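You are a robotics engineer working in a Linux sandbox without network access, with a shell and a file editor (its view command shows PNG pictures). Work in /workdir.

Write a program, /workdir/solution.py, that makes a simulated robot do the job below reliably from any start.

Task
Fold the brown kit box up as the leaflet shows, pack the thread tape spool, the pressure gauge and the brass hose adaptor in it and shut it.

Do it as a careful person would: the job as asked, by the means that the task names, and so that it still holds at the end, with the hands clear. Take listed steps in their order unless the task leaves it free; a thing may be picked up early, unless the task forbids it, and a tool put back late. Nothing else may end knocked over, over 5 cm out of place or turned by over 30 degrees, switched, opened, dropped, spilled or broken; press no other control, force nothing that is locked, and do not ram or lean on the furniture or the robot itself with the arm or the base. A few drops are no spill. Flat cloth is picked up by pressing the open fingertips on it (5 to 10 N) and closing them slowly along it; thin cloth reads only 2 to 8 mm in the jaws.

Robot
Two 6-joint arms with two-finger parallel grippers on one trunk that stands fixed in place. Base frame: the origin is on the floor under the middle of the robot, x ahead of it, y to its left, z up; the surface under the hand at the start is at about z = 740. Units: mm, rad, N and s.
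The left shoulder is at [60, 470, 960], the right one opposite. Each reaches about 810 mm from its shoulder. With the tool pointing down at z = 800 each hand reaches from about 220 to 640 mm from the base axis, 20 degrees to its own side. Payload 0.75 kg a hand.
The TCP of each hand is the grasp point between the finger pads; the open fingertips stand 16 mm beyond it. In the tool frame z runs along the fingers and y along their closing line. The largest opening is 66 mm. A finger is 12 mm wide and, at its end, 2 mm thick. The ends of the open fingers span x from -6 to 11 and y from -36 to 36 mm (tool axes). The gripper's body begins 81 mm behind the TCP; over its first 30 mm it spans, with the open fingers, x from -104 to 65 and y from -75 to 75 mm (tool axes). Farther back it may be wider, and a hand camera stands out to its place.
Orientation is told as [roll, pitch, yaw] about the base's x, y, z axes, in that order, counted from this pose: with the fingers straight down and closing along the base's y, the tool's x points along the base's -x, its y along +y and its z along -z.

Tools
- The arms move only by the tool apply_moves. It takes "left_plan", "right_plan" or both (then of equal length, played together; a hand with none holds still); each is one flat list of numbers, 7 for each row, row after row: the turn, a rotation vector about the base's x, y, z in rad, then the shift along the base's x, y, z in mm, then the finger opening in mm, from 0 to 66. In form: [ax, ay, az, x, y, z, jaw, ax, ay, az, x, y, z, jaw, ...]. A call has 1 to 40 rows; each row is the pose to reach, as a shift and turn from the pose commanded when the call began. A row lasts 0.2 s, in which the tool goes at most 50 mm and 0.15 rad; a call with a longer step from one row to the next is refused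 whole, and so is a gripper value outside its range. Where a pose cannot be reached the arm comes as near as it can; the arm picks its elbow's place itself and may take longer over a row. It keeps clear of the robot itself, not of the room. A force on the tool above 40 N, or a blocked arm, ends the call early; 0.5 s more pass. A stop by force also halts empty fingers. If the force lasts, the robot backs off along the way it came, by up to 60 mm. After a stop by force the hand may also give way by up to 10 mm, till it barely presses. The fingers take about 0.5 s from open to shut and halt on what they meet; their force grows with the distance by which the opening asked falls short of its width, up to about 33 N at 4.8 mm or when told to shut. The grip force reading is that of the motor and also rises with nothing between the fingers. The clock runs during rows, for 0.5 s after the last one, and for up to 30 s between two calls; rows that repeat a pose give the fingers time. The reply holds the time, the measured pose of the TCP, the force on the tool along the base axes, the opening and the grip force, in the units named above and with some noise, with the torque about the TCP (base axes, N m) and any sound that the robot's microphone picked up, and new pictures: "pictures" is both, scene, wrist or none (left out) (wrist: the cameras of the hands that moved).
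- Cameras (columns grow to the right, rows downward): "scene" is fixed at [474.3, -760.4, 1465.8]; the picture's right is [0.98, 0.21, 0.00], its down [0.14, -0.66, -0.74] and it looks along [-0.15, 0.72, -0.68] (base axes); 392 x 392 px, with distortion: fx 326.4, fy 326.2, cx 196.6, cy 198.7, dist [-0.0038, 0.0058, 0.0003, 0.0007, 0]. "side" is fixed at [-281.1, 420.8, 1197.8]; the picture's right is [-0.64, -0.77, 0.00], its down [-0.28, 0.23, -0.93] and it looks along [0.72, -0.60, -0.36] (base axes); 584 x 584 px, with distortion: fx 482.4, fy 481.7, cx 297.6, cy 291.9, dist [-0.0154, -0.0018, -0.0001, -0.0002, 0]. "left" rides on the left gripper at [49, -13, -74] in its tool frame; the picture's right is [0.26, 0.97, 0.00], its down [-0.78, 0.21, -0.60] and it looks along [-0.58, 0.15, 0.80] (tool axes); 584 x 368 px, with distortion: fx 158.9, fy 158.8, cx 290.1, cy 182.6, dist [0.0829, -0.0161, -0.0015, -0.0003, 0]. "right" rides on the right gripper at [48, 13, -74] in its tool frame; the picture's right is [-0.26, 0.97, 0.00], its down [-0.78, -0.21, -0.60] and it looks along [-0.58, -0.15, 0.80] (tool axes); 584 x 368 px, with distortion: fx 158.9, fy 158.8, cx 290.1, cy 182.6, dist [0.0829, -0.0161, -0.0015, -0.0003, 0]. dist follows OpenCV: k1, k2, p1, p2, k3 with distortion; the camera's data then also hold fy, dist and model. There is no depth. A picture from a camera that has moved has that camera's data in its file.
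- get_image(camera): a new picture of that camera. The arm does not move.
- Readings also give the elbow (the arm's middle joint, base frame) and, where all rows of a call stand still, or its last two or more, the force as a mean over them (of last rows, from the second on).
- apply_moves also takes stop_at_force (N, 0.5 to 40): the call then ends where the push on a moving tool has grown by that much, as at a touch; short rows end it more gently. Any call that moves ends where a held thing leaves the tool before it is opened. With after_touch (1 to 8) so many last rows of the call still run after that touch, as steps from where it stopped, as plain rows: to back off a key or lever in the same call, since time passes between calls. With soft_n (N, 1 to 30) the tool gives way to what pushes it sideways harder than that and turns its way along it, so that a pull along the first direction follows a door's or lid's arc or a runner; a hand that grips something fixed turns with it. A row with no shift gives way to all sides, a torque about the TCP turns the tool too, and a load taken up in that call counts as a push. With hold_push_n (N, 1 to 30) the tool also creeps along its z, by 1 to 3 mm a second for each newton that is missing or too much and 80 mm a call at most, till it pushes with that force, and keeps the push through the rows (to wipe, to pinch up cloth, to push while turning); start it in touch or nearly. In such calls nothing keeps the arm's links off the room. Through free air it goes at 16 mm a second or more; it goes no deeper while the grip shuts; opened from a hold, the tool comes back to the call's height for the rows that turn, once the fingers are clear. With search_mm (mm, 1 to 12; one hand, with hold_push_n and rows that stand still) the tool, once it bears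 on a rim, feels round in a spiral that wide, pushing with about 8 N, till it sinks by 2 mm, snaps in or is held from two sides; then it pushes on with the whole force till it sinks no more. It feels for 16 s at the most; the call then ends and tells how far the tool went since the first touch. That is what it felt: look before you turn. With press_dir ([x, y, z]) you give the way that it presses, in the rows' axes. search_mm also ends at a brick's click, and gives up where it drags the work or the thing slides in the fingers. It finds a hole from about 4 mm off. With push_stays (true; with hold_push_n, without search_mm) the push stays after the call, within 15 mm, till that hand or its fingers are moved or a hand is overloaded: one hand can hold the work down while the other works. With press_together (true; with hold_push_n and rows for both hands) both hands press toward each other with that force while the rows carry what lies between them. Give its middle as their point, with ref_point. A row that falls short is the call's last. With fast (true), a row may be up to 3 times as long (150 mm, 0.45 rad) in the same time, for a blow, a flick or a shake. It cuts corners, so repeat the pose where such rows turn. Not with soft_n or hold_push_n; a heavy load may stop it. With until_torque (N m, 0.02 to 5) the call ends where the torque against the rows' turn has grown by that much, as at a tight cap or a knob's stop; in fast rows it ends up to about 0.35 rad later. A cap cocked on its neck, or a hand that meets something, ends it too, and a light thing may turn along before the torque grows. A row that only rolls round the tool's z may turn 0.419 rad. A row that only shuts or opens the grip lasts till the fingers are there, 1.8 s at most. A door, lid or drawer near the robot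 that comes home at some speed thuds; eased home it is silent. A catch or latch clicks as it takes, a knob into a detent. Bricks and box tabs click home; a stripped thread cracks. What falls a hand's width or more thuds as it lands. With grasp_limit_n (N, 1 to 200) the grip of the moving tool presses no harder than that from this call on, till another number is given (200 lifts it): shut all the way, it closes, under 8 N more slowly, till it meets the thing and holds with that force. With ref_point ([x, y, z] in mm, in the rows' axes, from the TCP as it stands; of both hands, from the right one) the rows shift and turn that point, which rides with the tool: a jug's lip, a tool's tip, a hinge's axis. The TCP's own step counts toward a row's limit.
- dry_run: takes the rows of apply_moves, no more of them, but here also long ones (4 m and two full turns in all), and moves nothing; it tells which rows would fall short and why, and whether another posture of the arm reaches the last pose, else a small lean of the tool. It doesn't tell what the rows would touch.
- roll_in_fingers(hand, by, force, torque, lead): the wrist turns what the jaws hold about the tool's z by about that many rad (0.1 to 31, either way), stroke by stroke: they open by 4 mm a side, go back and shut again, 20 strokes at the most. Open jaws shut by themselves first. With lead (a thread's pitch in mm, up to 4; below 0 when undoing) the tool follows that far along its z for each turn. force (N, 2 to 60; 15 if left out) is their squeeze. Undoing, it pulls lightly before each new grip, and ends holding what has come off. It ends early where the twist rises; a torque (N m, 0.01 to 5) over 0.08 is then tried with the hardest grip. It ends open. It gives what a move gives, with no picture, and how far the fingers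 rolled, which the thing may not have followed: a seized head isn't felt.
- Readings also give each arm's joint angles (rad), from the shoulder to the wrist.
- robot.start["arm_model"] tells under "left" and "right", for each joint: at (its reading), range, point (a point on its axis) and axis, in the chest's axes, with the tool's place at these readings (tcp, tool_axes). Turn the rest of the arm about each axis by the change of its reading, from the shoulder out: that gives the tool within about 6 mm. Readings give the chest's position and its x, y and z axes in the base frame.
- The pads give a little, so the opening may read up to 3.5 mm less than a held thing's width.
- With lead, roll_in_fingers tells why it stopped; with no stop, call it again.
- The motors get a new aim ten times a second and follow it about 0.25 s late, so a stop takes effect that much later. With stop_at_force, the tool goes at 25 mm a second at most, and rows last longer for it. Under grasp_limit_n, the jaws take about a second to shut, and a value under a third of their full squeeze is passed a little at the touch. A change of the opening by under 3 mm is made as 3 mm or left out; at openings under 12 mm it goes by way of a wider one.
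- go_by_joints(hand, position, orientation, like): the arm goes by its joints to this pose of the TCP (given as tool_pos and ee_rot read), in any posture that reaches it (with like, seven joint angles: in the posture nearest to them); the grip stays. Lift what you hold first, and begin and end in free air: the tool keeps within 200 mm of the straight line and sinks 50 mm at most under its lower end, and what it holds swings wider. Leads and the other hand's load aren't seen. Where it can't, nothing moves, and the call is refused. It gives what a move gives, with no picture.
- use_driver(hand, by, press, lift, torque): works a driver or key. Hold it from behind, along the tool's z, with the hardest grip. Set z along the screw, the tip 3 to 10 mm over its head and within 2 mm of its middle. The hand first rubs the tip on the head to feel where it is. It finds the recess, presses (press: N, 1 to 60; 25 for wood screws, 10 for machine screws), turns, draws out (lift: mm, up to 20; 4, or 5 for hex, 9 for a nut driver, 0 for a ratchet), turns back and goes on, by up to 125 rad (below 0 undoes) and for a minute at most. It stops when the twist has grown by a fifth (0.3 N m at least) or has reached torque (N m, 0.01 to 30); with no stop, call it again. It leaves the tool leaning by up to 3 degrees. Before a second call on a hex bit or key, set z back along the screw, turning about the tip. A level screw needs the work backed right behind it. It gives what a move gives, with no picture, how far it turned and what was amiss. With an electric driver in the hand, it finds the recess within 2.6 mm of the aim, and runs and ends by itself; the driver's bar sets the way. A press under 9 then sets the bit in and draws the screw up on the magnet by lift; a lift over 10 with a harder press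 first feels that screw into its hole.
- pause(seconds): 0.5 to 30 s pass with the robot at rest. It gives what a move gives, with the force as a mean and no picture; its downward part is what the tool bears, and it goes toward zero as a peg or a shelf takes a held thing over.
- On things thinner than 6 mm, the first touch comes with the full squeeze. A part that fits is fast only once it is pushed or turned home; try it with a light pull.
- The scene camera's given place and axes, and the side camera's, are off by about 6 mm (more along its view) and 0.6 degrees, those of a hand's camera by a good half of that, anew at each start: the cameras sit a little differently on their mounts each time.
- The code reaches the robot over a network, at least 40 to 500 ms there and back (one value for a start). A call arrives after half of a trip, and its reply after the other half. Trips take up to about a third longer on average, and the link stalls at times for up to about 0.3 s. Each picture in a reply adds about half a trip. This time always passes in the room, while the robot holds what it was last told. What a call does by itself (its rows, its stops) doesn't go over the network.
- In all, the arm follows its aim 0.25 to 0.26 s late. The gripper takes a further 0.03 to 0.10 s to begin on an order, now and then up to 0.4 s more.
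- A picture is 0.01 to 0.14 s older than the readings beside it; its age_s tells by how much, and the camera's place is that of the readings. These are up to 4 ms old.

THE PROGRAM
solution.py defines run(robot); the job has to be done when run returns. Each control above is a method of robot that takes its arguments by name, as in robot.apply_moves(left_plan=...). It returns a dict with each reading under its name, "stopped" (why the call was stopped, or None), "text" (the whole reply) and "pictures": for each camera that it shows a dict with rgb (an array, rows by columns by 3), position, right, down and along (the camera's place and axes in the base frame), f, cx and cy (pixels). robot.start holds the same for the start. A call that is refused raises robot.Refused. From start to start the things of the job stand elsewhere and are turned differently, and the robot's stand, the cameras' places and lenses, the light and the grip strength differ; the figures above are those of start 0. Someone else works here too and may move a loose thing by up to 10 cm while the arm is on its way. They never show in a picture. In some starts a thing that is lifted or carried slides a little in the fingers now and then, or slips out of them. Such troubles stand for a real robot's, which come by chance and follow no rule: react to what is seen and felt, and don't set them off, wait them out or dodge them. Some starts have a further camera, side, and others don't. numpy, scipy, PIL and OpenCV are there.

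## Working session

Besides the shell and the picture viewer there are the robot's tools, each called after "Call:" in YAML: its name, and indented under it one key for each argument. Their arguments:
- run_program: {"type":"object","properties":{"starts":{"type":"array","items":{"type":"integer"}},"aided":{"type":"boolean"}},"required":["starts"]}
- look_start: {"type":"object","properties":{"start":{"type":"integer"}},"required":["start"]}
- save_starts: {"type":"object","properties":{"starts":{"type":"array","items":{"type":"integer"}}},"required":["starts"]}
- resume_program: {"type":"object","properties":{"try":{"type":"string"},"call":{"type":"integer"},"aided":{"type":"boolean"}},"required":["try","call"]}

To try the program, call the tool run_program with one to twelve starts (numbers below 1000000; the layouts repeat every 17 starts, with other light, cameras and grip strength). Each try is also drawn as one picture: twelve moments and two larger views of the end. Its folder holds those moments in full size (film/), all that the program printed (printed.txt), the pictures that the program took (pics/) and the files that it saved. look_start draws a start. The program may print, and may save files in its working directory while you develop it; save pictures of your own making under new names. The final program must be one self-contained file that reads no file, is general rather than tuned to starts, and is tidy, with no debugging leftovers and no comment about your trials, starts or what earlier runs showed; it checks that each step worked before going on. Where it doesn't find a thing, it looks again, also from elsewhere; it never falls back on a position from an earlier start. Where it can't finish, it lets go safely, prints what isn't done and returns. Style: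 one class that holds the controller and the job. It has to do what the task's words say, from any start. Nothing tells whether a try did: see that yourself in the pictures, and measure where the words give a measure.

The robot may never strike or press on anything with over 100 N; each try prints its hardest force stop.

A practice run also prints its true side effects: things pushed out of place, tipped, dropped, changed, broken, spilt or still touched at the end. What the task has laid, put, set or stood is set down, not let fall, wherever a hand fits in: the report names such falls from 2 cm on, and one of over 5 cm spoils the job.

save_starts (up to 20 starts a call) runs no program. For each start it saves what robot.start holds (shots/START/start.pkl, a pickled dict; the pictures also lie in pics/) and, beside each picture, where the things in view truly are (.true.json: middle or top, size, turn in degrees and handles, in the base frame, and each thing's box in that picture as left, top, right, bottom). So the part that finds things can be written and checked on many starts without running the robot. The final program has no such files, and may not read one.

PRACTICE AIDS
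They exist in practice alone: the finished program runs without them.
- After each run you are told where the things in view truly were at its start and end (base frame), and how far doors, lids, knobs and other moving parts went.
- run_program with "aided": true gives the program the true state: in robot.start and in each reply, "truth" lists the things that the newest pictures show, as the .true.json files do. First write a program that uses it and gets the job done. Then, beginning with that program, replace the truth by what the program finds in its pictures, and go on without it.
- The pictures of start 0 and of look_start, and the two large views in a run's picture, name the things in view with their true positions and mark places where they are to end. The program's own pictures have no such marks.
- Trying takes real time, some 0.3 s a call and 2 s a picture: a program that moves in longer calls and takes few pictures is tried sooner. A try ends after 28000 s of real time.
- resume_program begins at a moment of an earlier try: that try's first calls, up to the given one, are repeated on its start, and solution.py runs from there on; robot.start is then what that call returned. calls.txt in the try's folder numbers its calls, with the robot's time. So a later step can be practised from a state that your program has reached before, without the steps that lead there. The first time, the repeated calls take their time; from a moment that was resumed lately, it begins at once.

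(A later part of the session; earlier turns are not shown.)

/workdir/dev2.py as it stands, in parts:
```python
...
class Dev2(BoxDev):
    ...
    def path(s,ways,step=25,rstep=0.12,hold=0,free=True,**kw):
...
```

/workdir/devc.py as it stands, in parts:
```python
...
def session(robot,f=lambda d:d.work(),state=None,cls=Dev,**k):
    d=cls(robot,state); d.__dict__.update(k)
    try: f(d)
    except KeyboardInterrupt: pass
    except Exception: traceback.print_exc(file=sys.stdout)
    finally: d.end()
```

```bash
cd /workdir && cat devc.py build.sh mk.sh lg.sh ed.py; cat mock.py
```

```text
import os
os.environ.setdefault('OMP_NUM_THREADS','1')
import sys, pickle, time, traceback
from core import *
np.set_printoptions(precision=1,suppress=True,linewidth=220)
TRUE={'front':'front wall','top':'wall top','inner':'inner wall','back':'back wall','lid':'lid','flap':'lid flap'}
for e,w in (('+','right'),('-','left')): TRUE.update({'side'+e:w+' side','front ear'+e:w+' front ear','back ear'+e:w+' back ear','wing'+e:w+' lid wing'})
N={'spool':'thread tape spool','gauge':'pressure gauge','adaptor':'brass hose adaptor'}
def brief(x):
    if isinstance(x,(float,np.floating)): return f'{x:.1f}'
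    if isinstance(x,np.ndarray): return '('+' '.join(brief(float(v)) for v in x.ravel())+')'
    if isinstance(x,(tuple,list)): return '['+' '.join(map(brief,x))+']'
    if isinstance(x,dict): return '{'+' '.join(f'{k}:{brief(v)}' for k,v in x.items())+'}'
    return str(x)
def deg(p): return np.r_[p[:2],np.degrees(p[2])]
class Tap:
    def __init__(s,robot): s.r=robot; s.n=0; s.log=[]; s.true={}; s.fresh=set(); s.start=robot.start; s.Refused=robot.Refused; s.take(robot.start)
    def take(s,o):
        if o.get('truth'): s.fresh=set()
        for t in o.get('truth') or []: n=t['name'].replace('brown kit box ',''); s.true[n]=t; s.fresh.add(n)
        for l in o.get('text','').split('\n'):
            if s.n and any(w in l for w in ('sound','click','hear','out of reach','thud')): print(f'   [{s.n}] !',l[:200])
        if o.get('stopped'): print(f'   [{s.n}] stopped',o['stopped'],o['left_force'],o['right_force'])
    def __getattr__(s,name):
        def f(**k):
            o=getattr(s.r,name)(**k); s.n+=1; s.take(o); return o
        return f
class Dev(KitBoxJob):
    probing=False; until=None
    def __init__(s,robot,state=None):
        sys.stdout=open('out.txt','w',buffering=1); tap=Tap(robot); s.fits=[]
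        if state:
            s.__dict__.update(pickle.load(open(state,'rb'))); tap.n=s.n0; tap.true={**s.true0,**tap.true}; s.robot=tap; s.reading.update(robot.start); s.fits=[]; [s.__dict__.setdefault(k,v) for k,v in dict(arm_gap=6,stuck=set(),packers=[]).items()]
        else: super().__init__(tap)
    def keep(s,tag=''):
        d={k:v for k,v in s.__dict__.items() if k not in('robot','fits','until','probing')}; d['reading']={k:v for k,v in s.reading.items() if k not in('pictures','truth')}
        d['n0']=s.robot.n; d['true0']=s.robot.true; pickle.dump(d,open(f'state{s.robot.n}.pkl','wb')); print('== state',s.robot.n,tag,'t',s.reading['time_s'],'cpu',round(time.process_time()))
        if s.until and s.until(s): raise KeyboardInterrupt
    def note(s,*a): print(f'[{s.robot.n}]',*map(brief,a))
    def true_folds(s): return {k:s.robot.true[n]['now'] for k,n in TRUE.items() if n in s.robot.true}
    def true_part(s,name):
        t=s.robot.true.get(N[name]); return t and np.array([*t['centre'][:2],np.radians(t['yaw']-90)])
    def true_box(s):
        b=s.robot.true.get('brown kit box'); return b and np.array([*b['centre'][:2],np.radians(b['yaw'])])
    def shot(s,camera,reply=None):
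        p=super().shot(camera,reply); p['n']=s.robot.n; return p
    def record(s,kind,shots,**k):
        rec=dict(kind=kind,n=s.robot.n,shots=[{k:v for k,v in x.items() if k!='image'} for x in shots],state=s.state.copy(),doubt=s.doubt.copy(),looked=dict(s.looked_from),folds=s.true_folds(),fresh=set(s.robot.fresh),true={k:v for k,v in s.robot.true.items() if 'now' not in v},mount=s.mount,balance=dict(s.balance),**k)
        s.fits.append(rec); return rec
    def fit(s,shots,*a,**k):
        rec=s.record('fit',shots); n=super().fit(shots,*a,**k); rec['after']=s.state.copy(); return n
    def spot_part(s,name,shots,middle,span):
        s.record('part',shots,args=(name,middle,span),edges=s.edges); return super().spot_part(name,shots,middle,span)
    def measure(s,shots,*a):
        s.record('measure',shots,args=a); return super().measure(shots,*a)
    def probe(s,h,tag,look=True):
        if look and s.probing: s.record('probe',[s.shot(h)],tag=tag)
        B,t=s.box(); tb=s.true_box(); own=s.folds(); tf=s.true_folds(); shown=getattr(s,'shown',{})
        f={k:(v,own[k]) for k,v in tf.items() if abs(v-shown.get(k,0))>2 or (not look and abs(v-own[k])>7)}; s.shown={**shown,**{k:v[0] for k,v in f.items()}}
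        s.note(tag,h[0],'tip',(s.pose(h)[1]-t)@B,'miss',(s.pose(h)[1]-s.pose(h,s.aim[h])[1])@B,'F',np.array(s.reading[h+'_force'])@B,'jaw',s.reading[h+'_opening'],'box',deg(s.place()),'' if tb is None else deg(np.r_[(s.place()-tb)[:2],wrap((s.place()-tb)[2])]),f)
    def end(s):
        pickle.dump(s.fits,open('fits.pkl','wb')); sys.stdout.flush()
def session(robot,f=lambda d:d.work(),state=None,cls=Dev,**k):
    d=cls(robot,state); d.__dict__.update(k)
    try: f(d)
    except KeyboardInterrupt: pass
    except Exception: traceback.print_exc(file=sys.stdout)
    finally: d.end()
cd /workdir; cat part_head.py part_motion.py part_vision.py part_plan.py part_job.py > core.py
cd /workdir; (OMP_NUM_THREADS=1 timeout 570 python3 mock.py "$1" > m1.txt 2>&1 & OMP_NUM_THREADS=1 timeout 570 python3 mock.py "$2" > m2.txt 2>&1; wait; cat m1.txt m2.txt | cut -c1-700)
# lg.sh RUN from to [width]
awk -v a=$2 -v b=$3 '{ if (match($0,/^ *\[[0-9]+\]/)) {s=substr($0,RSTART,RLENGTH); gsub(/[^0-9]/,"",s); n=s+0} if (n>=a && n<=b) print }' /workdir/runs/$1/out.txt | grep -v -E "${5:-\] (watch|tour|DONE)}" | sed -E 's/ box \([^)]*\)//; s/\.0\b//g' | cut -c1-${4:-210}
def sub(f,*pairs):
    p=f'/workdir/part_{f}.py'; s=open(p).read()
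    for a,b in zip(pairs[::2],pairs[1::2]):
        assert s.count(a)==1,(s.count(a),a)
        s=s.replace(a,b)
    open(p,'w').write(s)
def between(f,a,b,new):
    p=f'/workdir/part_{f}.py'; s=open(p).read(); assert s.count(a)==1,(s.count(a),a); i=s.index(a); j=s.index(b,i) if b else len(s)
    open(p,'w').write(s[:i]+new+s[j:])
from core import *
import tools,time,sys,traceback
np.set_printoptions(precision=1,suppress=True,linewidth=200)
N={'spool':'thread tape spool','gauge':'pressure gauge','adaptor':'brass hose adaptor'}
class R:
    Refused=KeyError
    def __init__(s,st): s.start=st
class Mock(KitBoxJob):
    verbose=False; rows=0; held=None
    def note(s,*a):
        a=[round(float(x),2) if isinstance(x,float) else x for x in a]
        if a[0]=='shift': s.log+=f' >{a[1][0]}({a[3][0]:.0f},{a[3][1]:.0f},{np.degrees(a[3][2]):.0f})'
        if a[0]=='team': s.last=a[1]
        if a[0]=='DONE' and a[1][:4]!='find': s.log+=f' {a[1].split("the ")[1].replace("front ear","fe").replace("back ear","be")}:{s.last:.1f}'
        if a[0]=='aside': s.log+=f' [{a[1][:2]} {a[2][0]} {a[5][0]:.0f},{a[5][1]:.0f}]'
        if a[0]=='AGAIN': s.log+=' again'
        if s.verbose: print(*a)
    def probe(s,*a): pass
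    def keep(s,*a): pass
    def joints(s,h): return s.aim[h] if hasattr(s,'aim') else super().joints(h)
    def play(s,rows,rest=1,**k):
        s.rows+=max(map(len,rows.values()))+rest+2.5
        for h,own in rows.items():
            for q,j,f in own:
                if (q<Q_LOW).any() or (q>Q_HIGH).any(): traceback.print_stack(limit=4); raise RuntimeError(f'cannot reach {q}')
            s.aim[h],s.jaw[h],s.load[h]=own[-1]; s.reading[h+'_opening']=s.jaw[h]
        s.heard+='click'
    def lift(s,h,*a): KitBoxJob.lift(s,h,*a); return True
    def wait(s,t): s.rows+=5*t
    def shot(s,c,r=None): return {'camera':c}
    def fit(s,*a): return 99
    def watch_box(s,*a): pass
    def measure(s,*a): return True
    def grips(s,*a): return True
    def find_box(s,shots,m,*a): return m,1
    def spot_part(s,n,shots,m,span): s.parts[n]=np.r_[m[:2],s.parts[n][2]]; return True
    def put(s,n,h,axes,tip):
        a0=s.pose(h)[0]; super().put(n,h,axes,tip); s.parts[n][2]+=turn_of(axes@a0.T)[2]
    def recover(s): raise KeyboardInterrupt
    def survey(s): pass
def make(k,dy=0):
    st=tools.load(k); T=tools.truth(k); d=Mock(R(st)); d.log=''
    shots=[KitBoxJob.shot(d,c,st) for c in d.fixed]
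    b=T['brown kit box']; d.state[SLOT['box']]=*b['centre'][:2],np.radians(b['yaw'])
    for h in HANDS: d.mount[h]=(np.eye(3),np.array([45,-13 if h=='left' else 13,-90.]))
    d.find_leaflet(shots); d.find_table(shots)
    G=grid(np.arange(100,850,10),np.arange(-650,750,10)); G=G[d.inside_table(G)>0]
    d.edges=ConvexHull(np.r_[G,[[800,0],[650,-300],[800,500],[400,650]]+([[330,-500],[700,-500]] if k not in(3,4,6,10,11,13) else [])]).equations
    for n,m in N.items():
        c=T.get(m,{'centre':[480,-330],'yaw':0}); d.parts[n]=np.array([*c['centre'][:2],np.radians(c['yaw']-90)*(n=='gauge')])
    for h in HANDS: d.park(h)
    return d
if __name__=='__main__':
  for k in eval(sys.argv[1]):
    t=time.time(); d=make(k); d.verbose=len(sys.argv)>2
    try: d.work()
    except (KeyboardInterrupt,RuntimeError) as e: d.log+=f' FAILED {e}'
    print(k,f'{time.time()-t:.0f}s sim {d.rows/5:.0f}s',d.log,flush=True)
```

```bash
cd /workdir && sh build.sh && cat > solution.py <<'E'
import sys; sys.path.insert(0,'/workdir')
from devc import *
def run(robot): session(robot, probing=True)
E
```

```text
(no output)
```

Call:
run_program:
  starts: [0,2,9,3]
  aided: true

```text
start 0: the program ran to its end; ended at 1302 s after 448 calls; force stops 0; side effects: kit box roll is still touched; picture: runs/057_start0/film.png
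truly, at the start (base frame, mm): brown kit box middle [438.0, 68.0, 741.0], turned 159.0 degrees; thread tape spool middle [402.0, -331.0, 749.0], turned -169.0 degrees; brown kit box inside top [437.0, 67.0, 743.0], turned 159.0 degrees; pressure gauge middle [629.0, -266.0, 750.0], turned -35.0 degrees; brass hose adaptor middle [312.0, -283.0, 751.0], turned 146.0 degrees; brown kit box right back ear middle [305.0, 20.0, 741.0], turned to 0.0 degrees (shut 90.0, open 0.0); brown kit box right side middle [337.0, 106.0, 741.0], turned to -0.0 degrees (shut 90.0, open 0.0); brown kit box right lid wing middle [284.0, -69.0, 741.0], turned to 0.0 degrees (shut 90.0, open 0.0); brown kit box back wall middle [405.0, -18.0, 741.0], turned to -0.0 degrees (shut 90.0, open 0.0); brown kit box lid middle [375.0, -100.0, 741.0], turned to -0.0 degrees (shut 90.0, open 0.0); brown kit box right front ear middle [370.0, 192.0, 741.0], turned to -0.0 degrees (shut 90.0, open 0.0); brown kit box front wall middle [470.0, 155.0, 741.0], turned to -0.0 degrees (shut 90.0, open 0.0); brown kit box lid flap middle [346.0, -177.0, 741.0], turned to 0.0 degrees (shut 90.0, open 0.0); brown kit box left back ear middle [506.0, -55.0, 741.0], turned to 0.0 degrees (shut 90.0, open 0.0); brown kit box wall top middle [480.0, 182.0, 741.0], turned to -0.0 degrees (shut 90.0, open 0.0); brown kit box left lid wing middle [464.0, -136.0, 741.0], turned to 0.0 degrees (shut 90.0, open 0.0)
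truly, at the end (base frame, mm): brown kit box middle [454.0, -8.0, 741.0], turned -175.0 degrees; thread tape spool middle [491.0, -6.0, 752.0], turned 109.0 degrees; brown kit box inside top [455.0, -9.0, 743.0], turned -175.0 degrees; pressure gauge middle [422.0, -20.0, 753.0], turned 99.0 degrees; brass hose adaptor middle [440.0, 23.0, 754.0], turned -112.0 degrees; brown kit box wall top middle [449.0, 55.0, 793.0], turned to 81.9 degrees (shut 90.0, open 0.0); brown kit box front wall middle [449.0, 59.0, 767.0], turned to 90.2 degrees (shut 90.0, open 0.0); brown kit box inner wall middle [450.0, 51.0, 768.0], turned to 97.2 degrees (shut 90.0, open 0.0); brown kit box left front ear middle [501.0, 60.0, 767.0], turned to 89.7 degrees (shut 90.0, open 0.0); brown kit box lid flap middle [475.0, -256.0, 761.0], turned to 66.7 degrees (shut 90.0, open 0.0); brown kit box left side middle [536.0, -1.0, 767.0], turned to 89.9 degrees (shut 90.0, open 0.0); brown kit box right side middle [374.0, -14.0, 767.0], turned to 91.4 degrees (shut 90.0, open 0.0); brown kit box left back ear middle [513.0, -69.0, 767.0], turned to 85.1 degrees (shut 90.0, open 0.0); brown kit box right back ear middle [407.0, -77.0, 766.0], turned to 86.3 degrees (shut 90.0, open 0.0); brown kit box lid middle [469.0, -186.0, 742.0], turned to -0.1 degrees (shut 90.0, open 0.0); brown kit box left lid wing middle [543.0, -183.0, 760.0], turned to 97.4 degrees (shut 90.0, open 0.0)
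truly, parts that move: brown kit box right back ear turns from 90 (shut) to 0 (open) degrees: 0 at the start, -69.6 to 148.7 on the way, 86.3 at the end; brown kit box right side turns from 90 (shut) to 0 (open) degrees: -0 at the start, -0 to 158.1 on the way, 91.4 at the end; brown kit box right lid wing turns from 90 (shut) to 0 (open) degrees: 0 at the start, 0 to 161.9 on the way, 96.5 at the end; brown kit box back wall turns from 90 (shut) to 0 (open) degrees: -0 at the start, -3.4 to 1.7 on the way, -0 at the end; brown kit box lid turns from 90 (shut) to 0 (open) degrees: -0 at the start, -0.3 to 3.3 on the way, -0.1 at the end; brown kit box right front ear turns from 90 (shut) to 0 (open) degrees: -0 at the start, -69.6 to 147.8 on the way, 89.7 at the end; brown kit box front wall turns from 90 (shut) to 0 (open) degrees: -0 at the start, -0 to 90.5 on the way, 90.2 at the end; brown kit box lid flap turns from 90 (shut) to 0 (open) degrees: 0 at the start, 0 to 127.1 on the way, 66.7 at the end

start 2: the program ran to its end; ended at 596 s after 251 calls; force stops 0; side effects: kit box flap is still touched; picture: runs/057_start2/film.png
truly, at the start (base frame, mm): brown kit box middle [425.0, 62.0, 741.0], turned 22.0 degrees; thread tape spool middle [266.0, -309.0, 749.0], turned 54.0 degrees; brown kit box inside top [425.0, 64.0, 743.0], turned 22.0 degrees; pressure gauge middle [513.0, -219.0, 750.0], turned -68.0 degrees; brass hose adaptor middle [422.0, -228.0, 751.0], turned -55.0 degrees; brown kit box left back ear middle [291.0, 106.0, 741.0], turned to 0.0 degrees (shut 90.0, open 0.0); brown kit box left side middle [326.0, 21.0, 741.0], turned to -0.0 degrees (shut 90.0, open 0.0); brown kit box left lid wing middle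 [267.0, 194.0, 741.0], turned to 0.0 degrees (shut 90.0, open 0.0); brown kit box back wall middle [390.0, 148.0, 741.0], turned to -0.0 degrees (shut 90.0, open 0.0); brown kit box left front ear middle [362.0, -64.0, 741.0], turned to -0.0 degrees (shut 90.0, open 0.0); brown kit box lid middle [357.0, 228.0, 741.0], turned to -0.0 degrees (shut 90.0, open 0.0); brown kit box front wall middle [460.0, -23.0, 741.0], turned to -0.0 degrees (shut 90.0, open 0.0); brown kit box inner wall middle [482.0, -76.0, 741.0], turned to -0.0 degrees (shut 90.0, open 0.0); brown kit box wall top middle [471.0, -50.0, 741.0], turned to -0.0 degrees (shut 90.0, open 0.0); brown kit box lid flap middle [326.0, 304.0, 741.0], turned to 0.0 degrees (shut 90.0, open 0.0); brown kit box right back ear middle [489.0, 188.0, 741.0], turned to 0.0 degrees (shut 90.0, open 0.0)
truly, at the end (base frame, mm): brown kit box middle [356.0, -125.0, 747.0], turned 88.0 degrees; thread tape spool middle [354.0, -332.0, 749.0], turned 65.0 degrees; brown kit box inside top [354.0, -125.0, 749.0], turned 88.0 degrees; pressure gauge middle [594.0, -403.0, 750.0], turned -90.0 degrees; brass hose adaptor middle [503.0, -374.0, 751.0], turned -81.0 degrees; brown kit box right side middle [356.0, -43.0, 773.0], turned to 89.4 degrees (shut 90.0, open 0.0); brown kit box right back ear middle [289.0, -69.0, 767.0], turned to 84.2 degrees (shut 90.0, open 0.0); brown kit box right front ear middle [420.0, -74.0, 779.0], turned to 85.9 degrees (shut 90.0, open 0.0); brown kit box inner wall middle [453.0, -127.0, 799.0], turned to 66.7 degrees (shut 90.0, open 0.0); brown kit box back wall middle [264.0, -122.0, 743.0], turned to 7.5 degrees (shut 90.0, open 0.0); brown kit box front wall middle [445.0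, -127.0, 764.0], turned to 20.0 degrees (shut 90.0, open 0.0); brown kit box wall top middle [470.0, -128.0, 778.0], turned to 42.4 degrees (shut 90.0, open 0.0); brown kit box left back ear middle [287.0, -175.0, 766.0], turned to 84.7 degrees (shut 90.0, open 0.0); brown kit box left front ear middle [416.0, -178.0, 778.0], turned to 87.7 degrees (shut 90.0, open 0.0); brown kit box right lid wing middle [177.0, -24.0, 754.0], turned to -0.3 degrees (shut 90.0, open 0.0); brown kit box left side middle [351.0, -205.0, 773.0], turned to 91.5 degrees (shut 90.0, open 0.0)
truly, parts that move: brown kit box left back ear turns from 90 (shut) to 0 (open) degrees: 0 at the start, -73.6 to 147.4 on the way, 84.7 at the end; brown kit box left side turns from 90 (shut) to 0 (open) degrees: -0 at the start, -0 to 159.4 on the way, 91.5 at the end; brown kit box left lid wing turns from 90 (shut) to 0 (open) degrees: 0 at the start, -1.5 to 0.5 on the way, -0 at the end; brown kit box back wall turns from 90 (shut) to 0 (open) degrees: -0 at the start, -5.1 to 32.9 on the way, 7.5 at the end; brown kit box left front ear turns from 90 (shut) to 0 (open) degrees: -0 at the start, -73.6 to 149.5 on the way, 87.7 at the end; brown kit box lid turns from 90 (shut) to 0 (open) degrees: -0 at the start, -1.2 to 28.2 on the way, 23.8 at the end; brown kit box front wall turns from 90 (shut) to 0 (open) degrees: -0 at the start, -4.6 to 90.5 on the way, 20 at the end; brown kit box inner wall turns from 90 (shut) to 0 (open) degrees: -0 at the start, -0.1 to 114.2 on the way, 66.7 at the end

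start 9: the program ran to its end; ended at 1181 s after 440 calls; force stops 0; side effects: none; picture: runs/057_start9/film.png
truly, at the start (base frame, mm): brown kit box middle [432.0, 16.0, 741.0], turned -5.0 degrees; thread tape spool middle [454.0, -380.0, 749.0], turned 156.0 degrees; brown kit box inside top [432.0, 17.0, 743.0], turned -5.0 degrees; pressure gauge middle [481.0, -247.0, 750.0], turned -133.0 degrees; brass hose adaptor middle [342.0, -387.0, 751.0], turned -171.0 degrees; brown kit box left side middle [325.0, 26.0, 741.0], turned to -0.0 degrees (shut 90.0, open 0.0); brown kit box left front ear middle [317.0, -66.0, 741.0], turned to -0.0 degrees (shut 90.0, open 0.0); brown kit box left back ear middle [334.0, 117.0, 741.0], turned to 0.0 degrees (shut 90.0, open 0.0); brown kit box front wall middle [423.0, -76.0, 741.0], turned to -0.0 degrees (shut 90.0, open 0.0); brown kit box inner wall middle [418.0, -133.0, 741.0], turned to -0.0 degrees (shut 90.0, open 0.0); brown kit box back wall middle [441.0, 108.0, 741.0], turned to -0.0 degrees (shut 90.0, open 0.0); brown kit box wall top middle [421.0, -105.0, 741.0], turned to -0.0 degrees (shut 90.0, open 0.0); brown kit box left lid wing middle [354.0, 206.0, 741.0], turned to 0.0 degrees (shut 90.0, open 0.0); brown kit box lid middle [449.0, 194.0, 741.0], turned to -0.0 degrees (shut 90.0, open 0.0); brown kit box right side middle [539.0, 6.0, 741.0], turned to -0.0 degrees (shut 90.0, open 0.0); brown kit box right front ear middle [530.0, -86.0, 741.0], turned to -0.0 degrees (shut 90.0, open 0.0)
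truly, at the end (base frame, mm): brown kit box middle [452.0, -129.0, 741.0], turned 26.0 degrees; thread tape spool middle [420.0, -143.0, 752.0], turned 153.0 degrees; pressure gauge middle [483.0, -102.0, 753.0], turned -62.0 degrees; brass hose adaptor middle [470.0, -139.0, 754.0], turned -92.0 degrees; brown kit box left front ear middle [433.0, -209.0, 768.0], turned to 89.9 degrees (shut 90.0, open 0.0); brown kit box left side middle [379.0, -166.0, 767.0], turned to 88.7 degrees (shut 90.0, open 0.0); brown kit box wall top middle [481.0, -186.0, 793.0], turned to 80.9 degrees (shut 90.0, open 0.0); brown kit box left lid wing middle [332.0, -77.0, 847.0], turned to 66.9 degrees (shut 90.0, open 0.0); brown kit box front wall middle [482.0, -189.0, 767.0], turned to 89.5 degrees (shut 90.0, open 0.0); brown kit box inner wall middle [479.0, -183.0, 768.0], turned to 98.2 degrees (shut 90.0, open 0.0); brown kit box left back ear middle [376.0, -95.0, 768.0], turned to 87.8 degrees (shut 90.0, open 0.0); brown kit box lid flap middle [400.0, -24.0, 914.0], turned to 56.1 degrees (shut 90.0, open 0.0); brown kit box lid middle [401.0, -25.0, 839.0], turned to 26.8 degrees (shut 90.0, open 0.0); brown kit box back wall middle [415.0, -54.0, 761.0], turned to 48.4 degrees (shut 90.0, open 0.0); brown kit box right side middle [526.0, -93.0, 767.0], turned to 90.2 degrees (shut 90.0, open 0.0); brown kit box right back ear middle [471.0, -48.0, 767.0], turned to 87.3 degrees (shut 90.0, open 0.0)
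truly, parts that move: brown kit box left side turns from 90 (shut) to 0 (open) degrees: -0 at the start, -0 to 160.2 on the way, 88.7 at the end; brown kit box left front ear turns from 90 (shut) to 0 (open) degrees: -0 at the start, -76.2 to 148.2 on the way, 89.9 at the end; brown kit box left back ear turns from 90 (shut) to 0 (open) degrees: 0 at the start, -76.1 to 149.4 on the way, 87.8 at the end; brown kit box front wall turns from 90 (shut) to 0 (open) degrees: -0 at the start, -5.6 to 90.5 on the way, 89.5 at the end; brown kit box inner wall turns from 90 (shut) to 0 (open) degrees: -0 at the start, -0 to 108.8 on the way, 98.2 at the end; brown kit box back wall turns from 90 (shut) to 0 (open) degrees: -0 at the start, -2.1 to 91.2 on the way, 48.4 at the end; brown kit box wall top turns from 90 (shut) to 0 (open) degrees: -0 at the start, -0.2 to 98.4 on the way, 80.9 at the end; brown kit box left lid wing turns from 90 (shut) to 0 (open) degrees: 0 at the start, 0 to 159.5 on the way, 66.9 at the end

start 3: the program ran to its end; ended at 1146 s after 450 calls; force stops 0; side effects: none; picture: runs/057_start3/film.png
truly, at the start (base frame, mm): brown kit box middle [322.0, 303.0, 741.0], turned 63.0 degrees; thread tape spool middle [540.0, 185.0, 749.0], turned -106.0 degrees; brown kit box inside top [320.0, 304.0, 743.0], turned 63.0 degrees; pressure gauge middle [512.0, -57.0, 750.0], turned 97.0 degrees; brass hose adaptor middle [324.0, -6.0, 751.0], turned -124.0 degrees; brown kit box right side middle [370.0, 398.0, 741.0], turned to -0.0 degrees (shut 90.0, open 0.0); brown kit box front wall middle [404.0, 261.0, 741.0], turned to -0.0 degrees (shut 90.0, open 0.0); brown kit box back wall middle [239.0, 344.0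, 741.0], turned to -0.0 degrees (shut 90.0, open 0.0); brown kit box right front ear middle [452.0, 357.0, 741.0], turned to -0.0 degrees (shut 90.0, open 0.0); brown kit box right back ear middle [288.0, 440.0, 741.0], turned to 0.0 degrees (shut 90.0, open 0.0); brown kit box left front ear middle [356.0, 166.0, 741.0], turned to -0.0 degrees (shut 90.0, open 0.0); brown kit box wall top middle [430.0, 248.0, 741.0], turned to -0.0 degrees (shut 90.0, open 0.0); brown kit box left side middle [273.0, 207.0, 741.0], turned to -0.0 degrees (shut 90.0, open 0.0); brown kit box inner wall middle [455.0, 235.0, 741.0], turned to -0.0 degrees (shut 90.0, open 0.0); brown kit box left back ear middle [191.0, 248.0, 741.0], turned to 0.0 degrees (shut 90.0, open 0.0); leaflet middle [557.0, 517.0, 873.0], turned -39.0 degrees
truly, at the end (base frame, mm): brown kit box middle [487.0, -60.0, 741.0], turned -5.0 degrees; thread tape spool middle [449.0, -53.0, 752.0], turned -51.0 degrees; brown kit box inside top [488.0, -58.0, 743.0], turned -5.0 degrees; pressure gauge middle [522.0, -54.0, 753.0], turned -98.0 degrees; brass hose adaptor middle [496.0, -77.0, 754.0], turned -73.0 degrees; leaflet middle [557.0, 517.0, 873.0], turned -39.0 degrees; brown kit box wall top middle [482.0, -123.0, 793.0], turned to 81.0 degrees (shut 90.0, open 0.0); brown kit box front wall middle [482.0, -126.0, 767.0], turned to 89.5 degrees (shut 90.0, open 0.0); brown kit box inner wall middle [482.0, -119.0, 768.0], turned to 98.1 degrees (shut 90.0, open 0.0); brown kit box lid flap middle [483.0, -115.0, 767.0], turned to 85.3 degrees (shut 90.0, open 0.0); brown kit box left side middle [406.0, -53.0, 767.0], turned to 90.4 degrees (shut 90.0, open 0.0); brown kit box left lid wing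 middle [413.0, -49.0, 771.0], turned to 96.1 degrees (shut 90.0, open 0.0); brown kit box lid middle [488.0, -53.0, 790.0], turned to 94.5 degrees (shut 90.0, open 0.0); brown kit box left back ear middle [440.0, 8.0, 767.0], turned to 89.5 degrees (shut 90.0, open 0.0); brown kit box right lid wing middle [563.0, -61.0, 771.0], turned to 94.3 degrees (shut 90.0, open 0.0); brown kit box right side middle [569.0, -67.0, 767.0], turned to 90.0 degrees (shut 90.0, open 0.0)
truly, parts that move: brown kit box right side turns from 90 (shut) to 0 (open) degrees: -0 at the start, -0 to 158.2 on the way, 90 at the end; brown kit box front wall turns from 90 (shut) to 0 (open) degrees: -0 at the start, -5.7 to 90.5 on the way, 89.5 at the end; brown kit box back wall turns from 90 (shut) to 0 (open) degrees: -0 at the start, -2.2 to 90.5 on the way, 87.7 at the end; brown kit box right front ear turns from 90 (shut) to 0 (open) degrees: -0 at the start, -69.9 to 147.3 on the way, 90 at the end; brown kit box right back ear turns from 90 (shut) to 0 (open) degrees: 0 at the start, -69.8 to 146.2 on the way, 89.5 at the end; brown kit box left front ear turns from 90 (shut) to 0 (open) degrees: -0 at the start, -70.5 to 149.6 on the way, 89.6 at the end; brown kit box wall top turns from 90 (shut) to 0 (open) degrees: -0 at the start, -0 to 98.6 on the way, 81 at the end; brown kit box left side turns from 90 (shut) to 0 (open) degrees: -0 at the start, -0 to 158.4 on the way, 90.4 at the end
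```

```bash
cd /workdir; for s in 0 2 9 3; do echo "== $s"; grep -E "^==|While|AGAIN|stopped|!|Error|Trace" runs/057_start$s/out.txt | cut -c1-170; done
```

```text
== 0
== state 17 find the things t 49.4 cpu 6
== state 39 fold the side+ t 112.9 cpu 8
== state 65 fold the side- t 195.6 cpu 18
== state 78 fold the front ear- t 236.8 cpu 20
== state 93 fold the back ear+ t 281.3 cpu 23
== state 112 fold the front ear+ t 339.8 cpu 28
== state 126 fold the back ear- t 386.8 cpu 30
   [161] ! heard: click, click
== state 165 lock the front wall t 490.9 cpu 37
== state 187 fold the wing- t 554.9 cpu 39
== state 214 fold the wing+ t 632.8 cpu 48
== state 243 fold the flap t 719.9 cpu 65
   [254] stopped stopped in row 2 (right hand): the held thing left the tool; the commanded pose is now the measured one [1.8, 0.0, 0.3] [1.5, 1.1, 0.4]
While trying to pack the adaptor: a move ended early (stopped in row 2 (right hand): the held thing left the tool; the commanded pose is now the measured one).
== state 274 pack the adaptor t 797.6 cpu 69
== state 285 pack the spool t 824.1 cpu 70
== state 307 pack the gauge t 882.5 cpu 71
While trying to shut the lid: the lid did not come up.
While trying to shut the lid: the lid did not come up.
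While trying to shut the lid: the lid did not come up.
While trying to shut the lid: the lid did not come up.
While trying to shut the lid: the lid did not come up.
While trying to shut the lid: the lid did not come up.
Traceback (most recent call last):
RuntimeError: could not shut the lid
== 2
== state 17 find the things t 46.2 cpu 6
== state 38 fold the side+ t 106.2 cpu 8
== state 65 fold the side- t 173.8 cpu 10
== state 79 fold the back ear+ t 221.4 cpu 12
== state 97 fold the back ear- t 273.0 cpu 16
== state 119 fold the front ear- t 336.0 cpu 21
== state 141 fold the front ear+ t 398.4 cpu 27
While trying to lock the front wall: the box has moved.
While trying to lock the front wall: the box has moved.
While trying to lock the front wall: the box has moved.
While trying to lock the front wall: the box has moved.
While trying to lock the front wall: the box has moved.
While trying to lock the front wall: the box has moved.
Traceback (most recent call last):
RuntimeError: could not lock the front wall
== 9
== state 20 find the things t 47.1 cpu 6
== state 43 fold the side- t 112.1 cpu 9
   [59] stopped stopped in row 12 (right hand): the arm was blocked (hand on something outside); the commanded pose is now the measured one [-1.8, 0.7, 3.8] [-6.2, -5.0, 
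While trying to fold the side+: a move ended early (stopped in row 12 (right hand): the arm was blocked (hand on something outside); the commanded pose is now the measure
== state 91 fold the side+ t 247.4 cpu 22
== state 109 fold the back ear- t 294.0 cpu 25
== state 122 fold the front ear+ t 340.6 cpu 27
== state 142 fold the front ear- t 392.4 cpu 31
== state 161 fold the back ear+ t 457.4 cpu 36
[200] AGAIN lock the front wall
   [217] ! heard: click, click
== state 222 lock the front wall t 608.2 cpu 45
== state 248 fold the wing- t 694.6 cpu 54
== state 269 fold the wing+ t 763.0 cpu 66
[294] AGAIN fold the flap
== state 312 fold the flap t 886.0 cpu 95
[331] AGAIN pack the adaptor
[355] AGAIN pack the adaptor
== state 378 pack the adaptor t 1035.7 cpu 104
== state 391 pack the spool t 1063.3 cpu 105
== state 402 pack the gauge t 1090.6 cpu 106
== state 438 shut the lid t 1170.6 cpu 110
== 3
== state 17 find the things t 49.4 cpu 6
[88] AGAIN fold the side-
== state 113 fold the side- t 245.5 cpu 15
== state 141 fold the side+ t 325.9 cpu 22
== state 161 fold the front ear+ t 375.5 cpu 26
== state 182 fold the back ear+ t 433.6 cpu 32
== state 200 fold the back ear- t 479.6 cpu 35
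== state 218 fold the front ear- t 541.4 cpu 40
   [263] ! heard: click, click
== state 268 lock the front wall t 665.1 cpu 48
== state 295 fold the wing+ t 733.2 cpu 51
== state 336 fold the wing- t 849.7 cpu 62
== state 359 fold the flap t 913.5 cpu 69
== state 394 pack the adaptor t 1003.4 cpu 78
== state 405 pack the spool t 1027.3 cpu 79
== state 416 pack the gauge t 1054.2 cpu 80
== state 448 shut the lid t 1136.7 cpu 84
```

View /workdir/runs/057_start3/film.png

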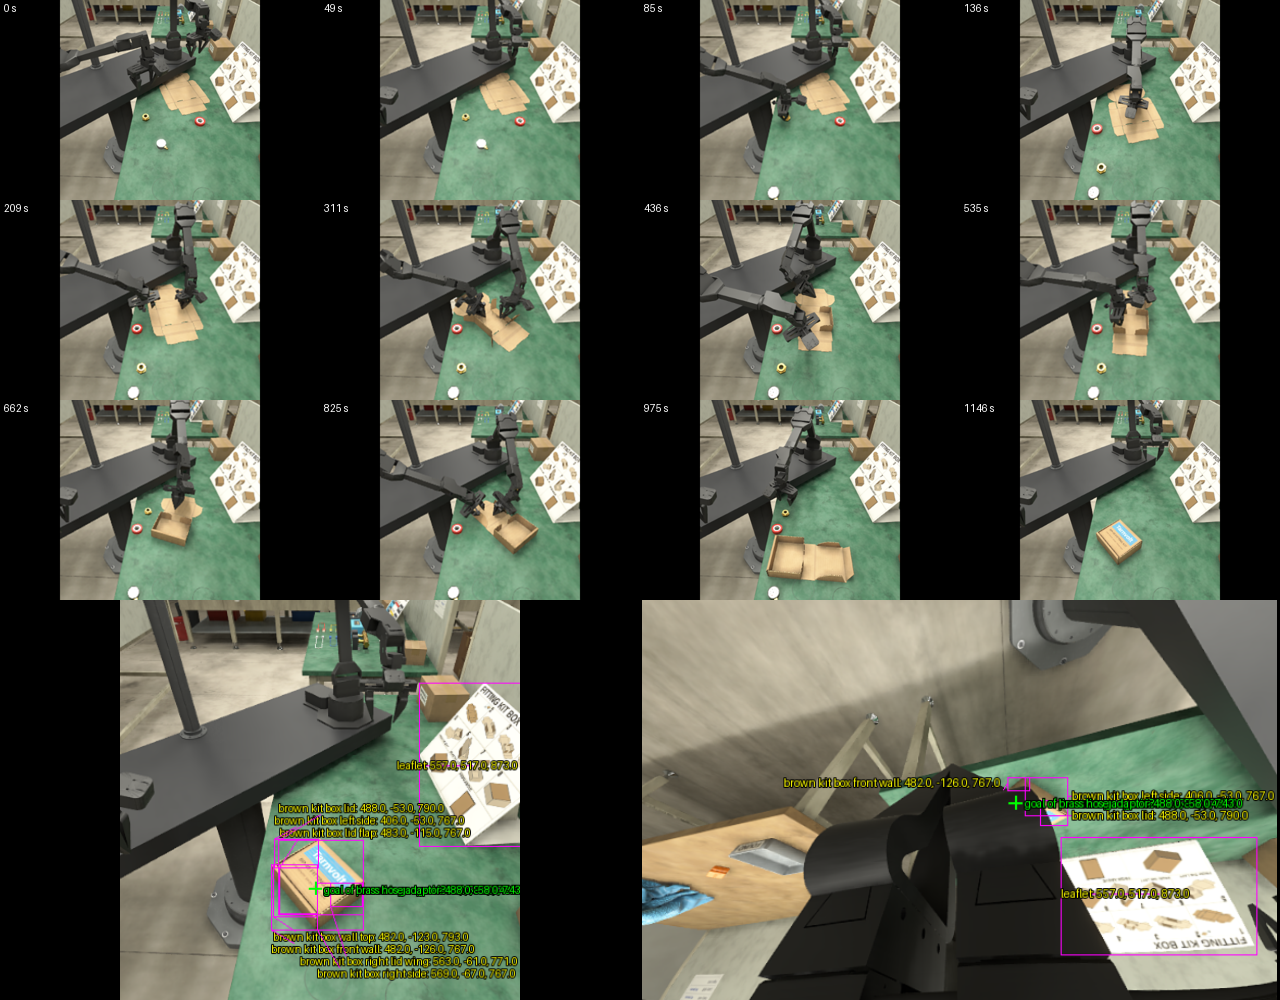

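```bash
cd /workdir && sh lg.sh 057_start0 126 335 230 '\] (watch|tour|DONE)'
```

```text
[126] measure back ear- 85 13.4 6.3 86.3
[126] inspected back ear- l tip (-3.9 62.3 115.3) miss (0.2 -0.1 -1) F (-4.6 3.2 -4.2) jaw 0 (-3.5 -0.4 -0.2) {back:[-0.1 0] lid:[0.1 0] front ear+:[86.9 96.5] back ear-:[86.3 87.1]}
== state 126 fold the back ear- t 386.8 cpu 30
[126] team inf None [None None]
[126] place (444.5 192.6 2.7) [3.4 [(413.5 99.6 3)]] 24
[126] shift left (444.5 192.6 2.7) (413.5 99.6 3)
[130] team 2 left [12 1304]
[134] search 1.9 1.9 (1.6 0 0)
[139] search 1.9 1.9 (1.6 1.6 0)
[142] at edge l tip (5 -155.7 -0.5) miss (0.2 1.6 -2.9) F (5.9 -12.9 2.7) jaw 31.5 (-4.3 0.4 0.6) {}
[144] lifted l tip (5.3 -119.5 77.7) miss (0.5 7.9 0.4) F (0.6 -4 -2) jaw 30.3 (-4.3 0.4 0.6) {front:[36.6 0] top:[13.5 0] inner:[12.4 0]}
[145] measure front 9 16.5 16.5 12.5
[145] rest l tip (4.6 -170.2 48.7) miss (-1.4 0.1 1.2) F (-0.8 1.5 2.3) jaw 29.8 (-4.7 -0.7 0.4) {front:[12.5 9.3] top:[-0.3 0] inner:[-0.1 0] front ear+:[86.9 96.3]}
[148] front up l tip (-0.6 -85.1 68.9) miss (-0.6 2.7 1.3) F (7.3 -3 3) jaw 55.9 (-4.7 -0.7 0.4) {front:[89.3 88] top:[6.7 0] inner:[5.8 0] front ear+:[89.6 96.3] front ear-:[89.6 85.1]}
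[150] rolled l tip (0.4 -50.2 21.9) miss (0.4 -0 -1.9) F (4.2 -3.6 7) jaw 37.7 (-4.7 -0.7 0.4) {top:[98.2 48] inner:[29.3 20] side+:[90 92.8] side-:[90 90.9]}
[156] pinched l tip (-2.1 -53.7 14.9) miss (-2.1 9.3 6.9) F (-7.6 6.5 0.6) jaw 20.9 (-6.7 2.3 0.4) {top:[93.2 48] inner:[67.9 20]}
[160] pinched l tip (-2.8 -63.4 12.1) miss (-2.8 -0.4 4.1) F (-5.8 3 -2) jaw 8.3 (-10.7 0.3 -0.6) {top:[71.8 48] inner:[108.3 20]}
   [161] ! heard: click, click
[162] pushed l tip (-2.1 -64.7 8.5) miss (0.7 -1.3 -0.6) F (3.2 -0.2 24.1) jaw 8.5 (-9.7 -0.7 0.4) {top:[80.2 48] inner:[100.2 20]}
[165] measure front 90 62.5 62.5 89.5
[165] inspected front l tip (-5 -52.5 216) miss (0 -0.5 -0.5) F (-8.6 5 -0.1) jaw 0 (-3.6 0.4 0.2) {}
== state 165 lock the front wall t 490.9 cpu 37
[165] team 1.5 right [12 4575]
[173] at edge r tip (-103.9 186.5 0.1) miss (1.5 1.4 -1.5) F (-10.9 4.4 0.4) jaw 31.5 (-0.9 0 0.5) {}
[175] lifted r tip (-93.5 186.4 29.5) miss (-0.6 1.2 -3.7) F (-15.4 -3.5 1.9) jaw 31.5 (-0.9 0 -0.5) {wing-:[43.3 -0]}
[176] rest r tip (-115.8 182.8 47) miss (2.1 -2.2 0.4) F (9.9 7.4 1.4) jaw 29.9 (-1.6 -0.3 -0.4) {wing-:[18.7 19.5]}
[179] pressed r tip (-31.7 195.2 19) miss (4.2 0.1 -3) F (4.7 4.8 3.7) jaw 30.1 (-1.6 0.7 -0.4) {wing-:[162.6 19.5]}
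[180] angle 162.2
[182] dwelt r tip (-31.8 195.2 18.7) miss (4.1 0.1 -3.3) F (2.5 1.9 2.8) jaw 29.9 (-1.6 0.7 -0.4) {}
[187] measure wing- 110 27.3 3.3 97.8
[187] inspected wing- r tip (-13 195.5 206.8) miss (2.5 1.1 1.4) F (-0.2 -0.4 -3.8) jaw 0 (-2.8 1 -0.4) {wing-:[97.8 109.2]}
== state 187 fold the wing- t 554.9 cpu 39
[187] team inf None [None None]
[187] place (425.2 102 3) [6.5 [(394.2 164 3.3)]] 26
[187] shift left (425.2 102 3) (394.2 164 3.3)
[191] team 5.6 right [8 1923]
[198] at edge r tip (103.4 187.3 -1.6) miss (-1.8 2.2 -2.4) F (20 11.8 8) jaw 32 (-4.4 -0.9 0.3) {}
[200] lifted r tip (93.5 187.1 27.2) miss (0.8 2 -5.3) F (9.5 3 -1) jaw 31.3 (-4.4 -0.9 0.3) {wing+:[42.6 -0]}
[201] rest r tip (116 185.2 44.7) miss (-2.3 -0.1 -1) F (-5 -8.4 -3.7) jaw 29.9 (-4 -1 0.2) {wing+:[17.9 19.3] wing-:[97.8 108.3]}
[204] pressed r tip (33.2 197.1 18.3) miss (-2.2 2 -3) F (-1.3 -1.7 5.2) jaw 29.8 (-4 -1 0.2) {wing+:[159.2 19.3]}
[205] angle 162.7
[207] dwelt r tip (34.1 198.1 16.6) miss (-1.4 3 -4.8) F (-0.4 -1.4 4.4) jaw 29.8 (-4 -1 0.2) {wing+:[161.9 19.3]}
[214] search 1.9 1.9 (-1.6 1.6 0)
[214] measure wing+ 95 16.1 13 96.8
[214] inspected wing+ r tip (12.4 183.5 128) miss (-0.4 0.2 0.2) F (8.6 7 0) jaw 0 (-5 -0.1 0.4) {wing+:[96.8 95.7] wing-:[97.7 106.4]}
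== state 214 fold the wing+ t 632.8 cpu 48
[214] team inf None [None None]
[214] place (393 159.9 3.3) [4.9 [(393 190.9 3.5)]] 26
[214] shift left (393 159.9 3.3) (393 190.9 3.5)
[219] team inf None [None None]
[219] place (393 189.6 3.5) [5.3 [(393 220.6 3.5)]] 26
[219] shift left (393 189.6 3.5) (393 220.6 3.5)
[223] team 4.1 right [13 1700]
[229] search 1.6 1.6 (0 -3.1 0)
[232] at edge r tip (-4.5 266 0) miss (0 -2 -2.3) F (13.9 19.9 6) jaw 32.1 (-5 -0.1 0.2) {}
[234] lifted r tip (-4.7 233.4 43) miss (-0.1 -24.4 11.9) F (-4.6 5.8 3.6) jaw 30.6 (-3 -1.1 -0.8) {flap:[37.1 0]}
[235] rest r tip (-4.4 279 48.7) miss (0.1 -2 1.4) F (-10.9 -4.8 -3.3) jaw 29.9 (-3 -1.1 -0.8) {flap:[37.1 17] wing-:[97.7 106.3]}
[238] pressed r tip (3 204.7 31.7) miss (7.5 -14.2 -2) F (-12.4 -4.7 -3.1) jaw 30.4 (-3 -1.1 -0.8) {flap:[127.1 17]}
[243] measure flap 65 33.5 33.5 66.7
[243] inspected flap l tip (-8.1 161.3 198.9) miss (0.3 2.5 2.3) F (0.1 -2.2 -4) jaw 0 (-6.8 -1.6 1.1) {flap:[66.7 65.8] wing-:[97.7 106]}
== state 243 fold the flap t 719.9 cpu 65
[243] team 0.1 left [2 None]
[243] team inf None [None None]
[243] place (390.2 217.4 3.5) [2.2 [(390.2 -61.6 3.8)]] 2
[243] packers {left:12.1 right:6.5}
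[243] team inf None [None None]
[243] place (390.2 217.4 3.5) [2.2 [(390.2 -61.6 3.8)]] 2
[243] shift left (390.2 217.4 3.5) (390.2 -61.6 3.8)
[247] team 0.2 right [3 None]
[247] team 0.2 right [0 None]
[250] part adaptor (307.8 -285.1 0) 0.8 (312 -283 1)
[251] part adaptor (306.7 -286 0) 0.8 (312 -283 1)
[253] gripped r tip (197.6 133.8 -0.5) miss (-0 1.7 -3.1) F (-2.3 -0.8 4.5) jaw 36.6 (-2.4 -1.2 -0.2) {wing-:[97.7 105.7]}
   [254] stopped stopped in row 2 (right hand): the held thing left the tool; the commanded pose is now the measured one [1.8, 0, 0.3] [1.5, 1.1, 0.4]
While trying to pack the adaptor: a move ended early (stopped in row 2 (right hand): the held thing left the tool; the commanded pose is now the measured one).
[261] part adaptor (309.8 -240.2 0) 1 (313 -242 0.9)
[262] part spool (398 -330.9 0) 0.9 (402 -331 -4.5)
[263] part gauge (630.2 -256.7 -2.1) 0.9 (629 -266 -2.2)
[263] team 0.2 right [0 None]
[265] part adaptor (304.4 -236.4 0) 0.8 (313 -242 0.9)
[266] part adaptor (303.6 -236.4 0) 0.7 (313 -242 0.9)
[268] gripped r tip (173.6 93.8 1.1) miss (0.8 0.8 -1.5) F (-2.6 1.7 7.8) jaw 36.2 (-3.4 2.4 0) {}
[272] put r tip (10.9 -22.9 3) miss (1.9 2.1 -2.4) F (0.8 1.3 4.7) jaw 36 (-3.4 2.4 0) {}
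[274] part adaptor (363.8 -43.8 0) 0.9 (366 -43 -3)
== state 274 pack the adaptor t 797.6 cpu 69
[274] team 0.3 right [1 None]
[276] part spool (398.4 -327.3 0) 0.9 (402 -331 -4.5)
[277] part spool (398.2 -328 0) 1 (402 -331 -4.5)
[279] gripped r tip (151.2 222.6 1.6) miss (1.5 -0.1 -1) F (2.6 0.6 3.9) jaw 51.7 (-3.5 2.1 0) {}
[283] put r tip (-38.1 1.9 3.6) miss (0.9 -1.1 -1.8) F (-3.2 -0.4 4.9) jaw 51.2 (-3.5 2.1 0) {}
[285] part spool (422.2 -36.9 0) 0.9 (425 -42 0.9)
== state 285 pack the spool t 824.1 cpu 70
[285] team 0.1 right [1 None]
[286] part gauge (628.7 -253.8 -2.1) 0.9 (629 -266 -2.2)
[287] part gauge (628.4 -254 -2.1) 0.8 (629 -266 -2.2)
[289] gripped r tip (-81.9 296.9 3.3) miss (-1 -1.7 -0.1) F (-6.8 1.9 4.7) jaw 41.1 (-3.5 2.1 0) {}
[289] aside gauge right 1.7 (628.4 -254 -2.1) (581 -359.9 744.9)
[293] put r tip (20.7 353.4 3.7) miss (-0 -2.5 0.3) F (6.5 -2.4 9.9) jaw 41.1 (-3.5 2.1 0) {}
[295] part gauge (579 -357.5 -2.3) 0.9 (577 -368 -2.3)
[297] part gauge (582.3 -361 -2.4) 0.9 (577 -368 -2.3)
[298] part gauge (583.7 -358.6 -2.3) 0.8 (577 -368 -2.3)
[300] gripped r tip (17.7 354.7 1.1) miss (-0.2 -1.7 -1.5) F (5.3 -0.7 2.2) jaw 41.1 (-3.5 2.2 0) {}
[305] put r tip (44.7 11.6 3.5) miss (1.7 1.6 -1.9) F (4.8 1.1 4.2) jaw 41.1 (-3.5 2.2 0) {}
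[307] part gauge (361 -93 0.9) 0.8 (372 -90 0.7)
== state 307 pack the gauge t 882.5 cpu 71
[307] team 3.1 right [5 13]
[307] place (388.5 -59.8 3.8) [1.8 [(450.5 2.2 3.2)]] 7
[307] shift left (388.5 -59.8 3.8) (450.5 2.2 3.2)
[312] team 0.4 right [7 7]
[319] lifted r tip (7.1 156.3 147.7) miss (7.1 -6.5 -2.7) F (-0.4 0.8 -4.7) jaw 0 (-4.2 0.5 1.3) {}
[320] measure back 0 21 21 -0
[320] rest r tip (-1.3 299.5 80.9) miss (-0.8 1.1 1.1) F (-0.8 -0.2 -4) jaw 0 (-3.2 -0.8 1) {}
[323] lifted r tip (7.3 155.2 146.5) miss (7.3 -7.5 -3.8) F (0.4 0.4 -4) jaw 0 (-3.2 -0.8 1) {}
[324] measure back 0 8 8 -0
[324] rest r tip (0.4 301 79.3) miss (1.3 1.1 -0.4) F (1 -1 -4.4) jaw 0 (-4 -0.9 1) {}
[327] lifted r tip (8.7 153.4 147) miss (8.7 -9.4 -3.3) F (-0.3 0.8 -4.8) jaw 0 (-4 0.1 1) {}
[328] measure back 0 14.5 14.5 -0
[328] rest r tip (-0.2 296.4 81.6) miss (0 -2.7 1.7) F (0.1 -0.3 -5.3) jaw 0 (-4.6 -0.9 1.1) {}
While trying to shut the lid: the lid did not come up.
```

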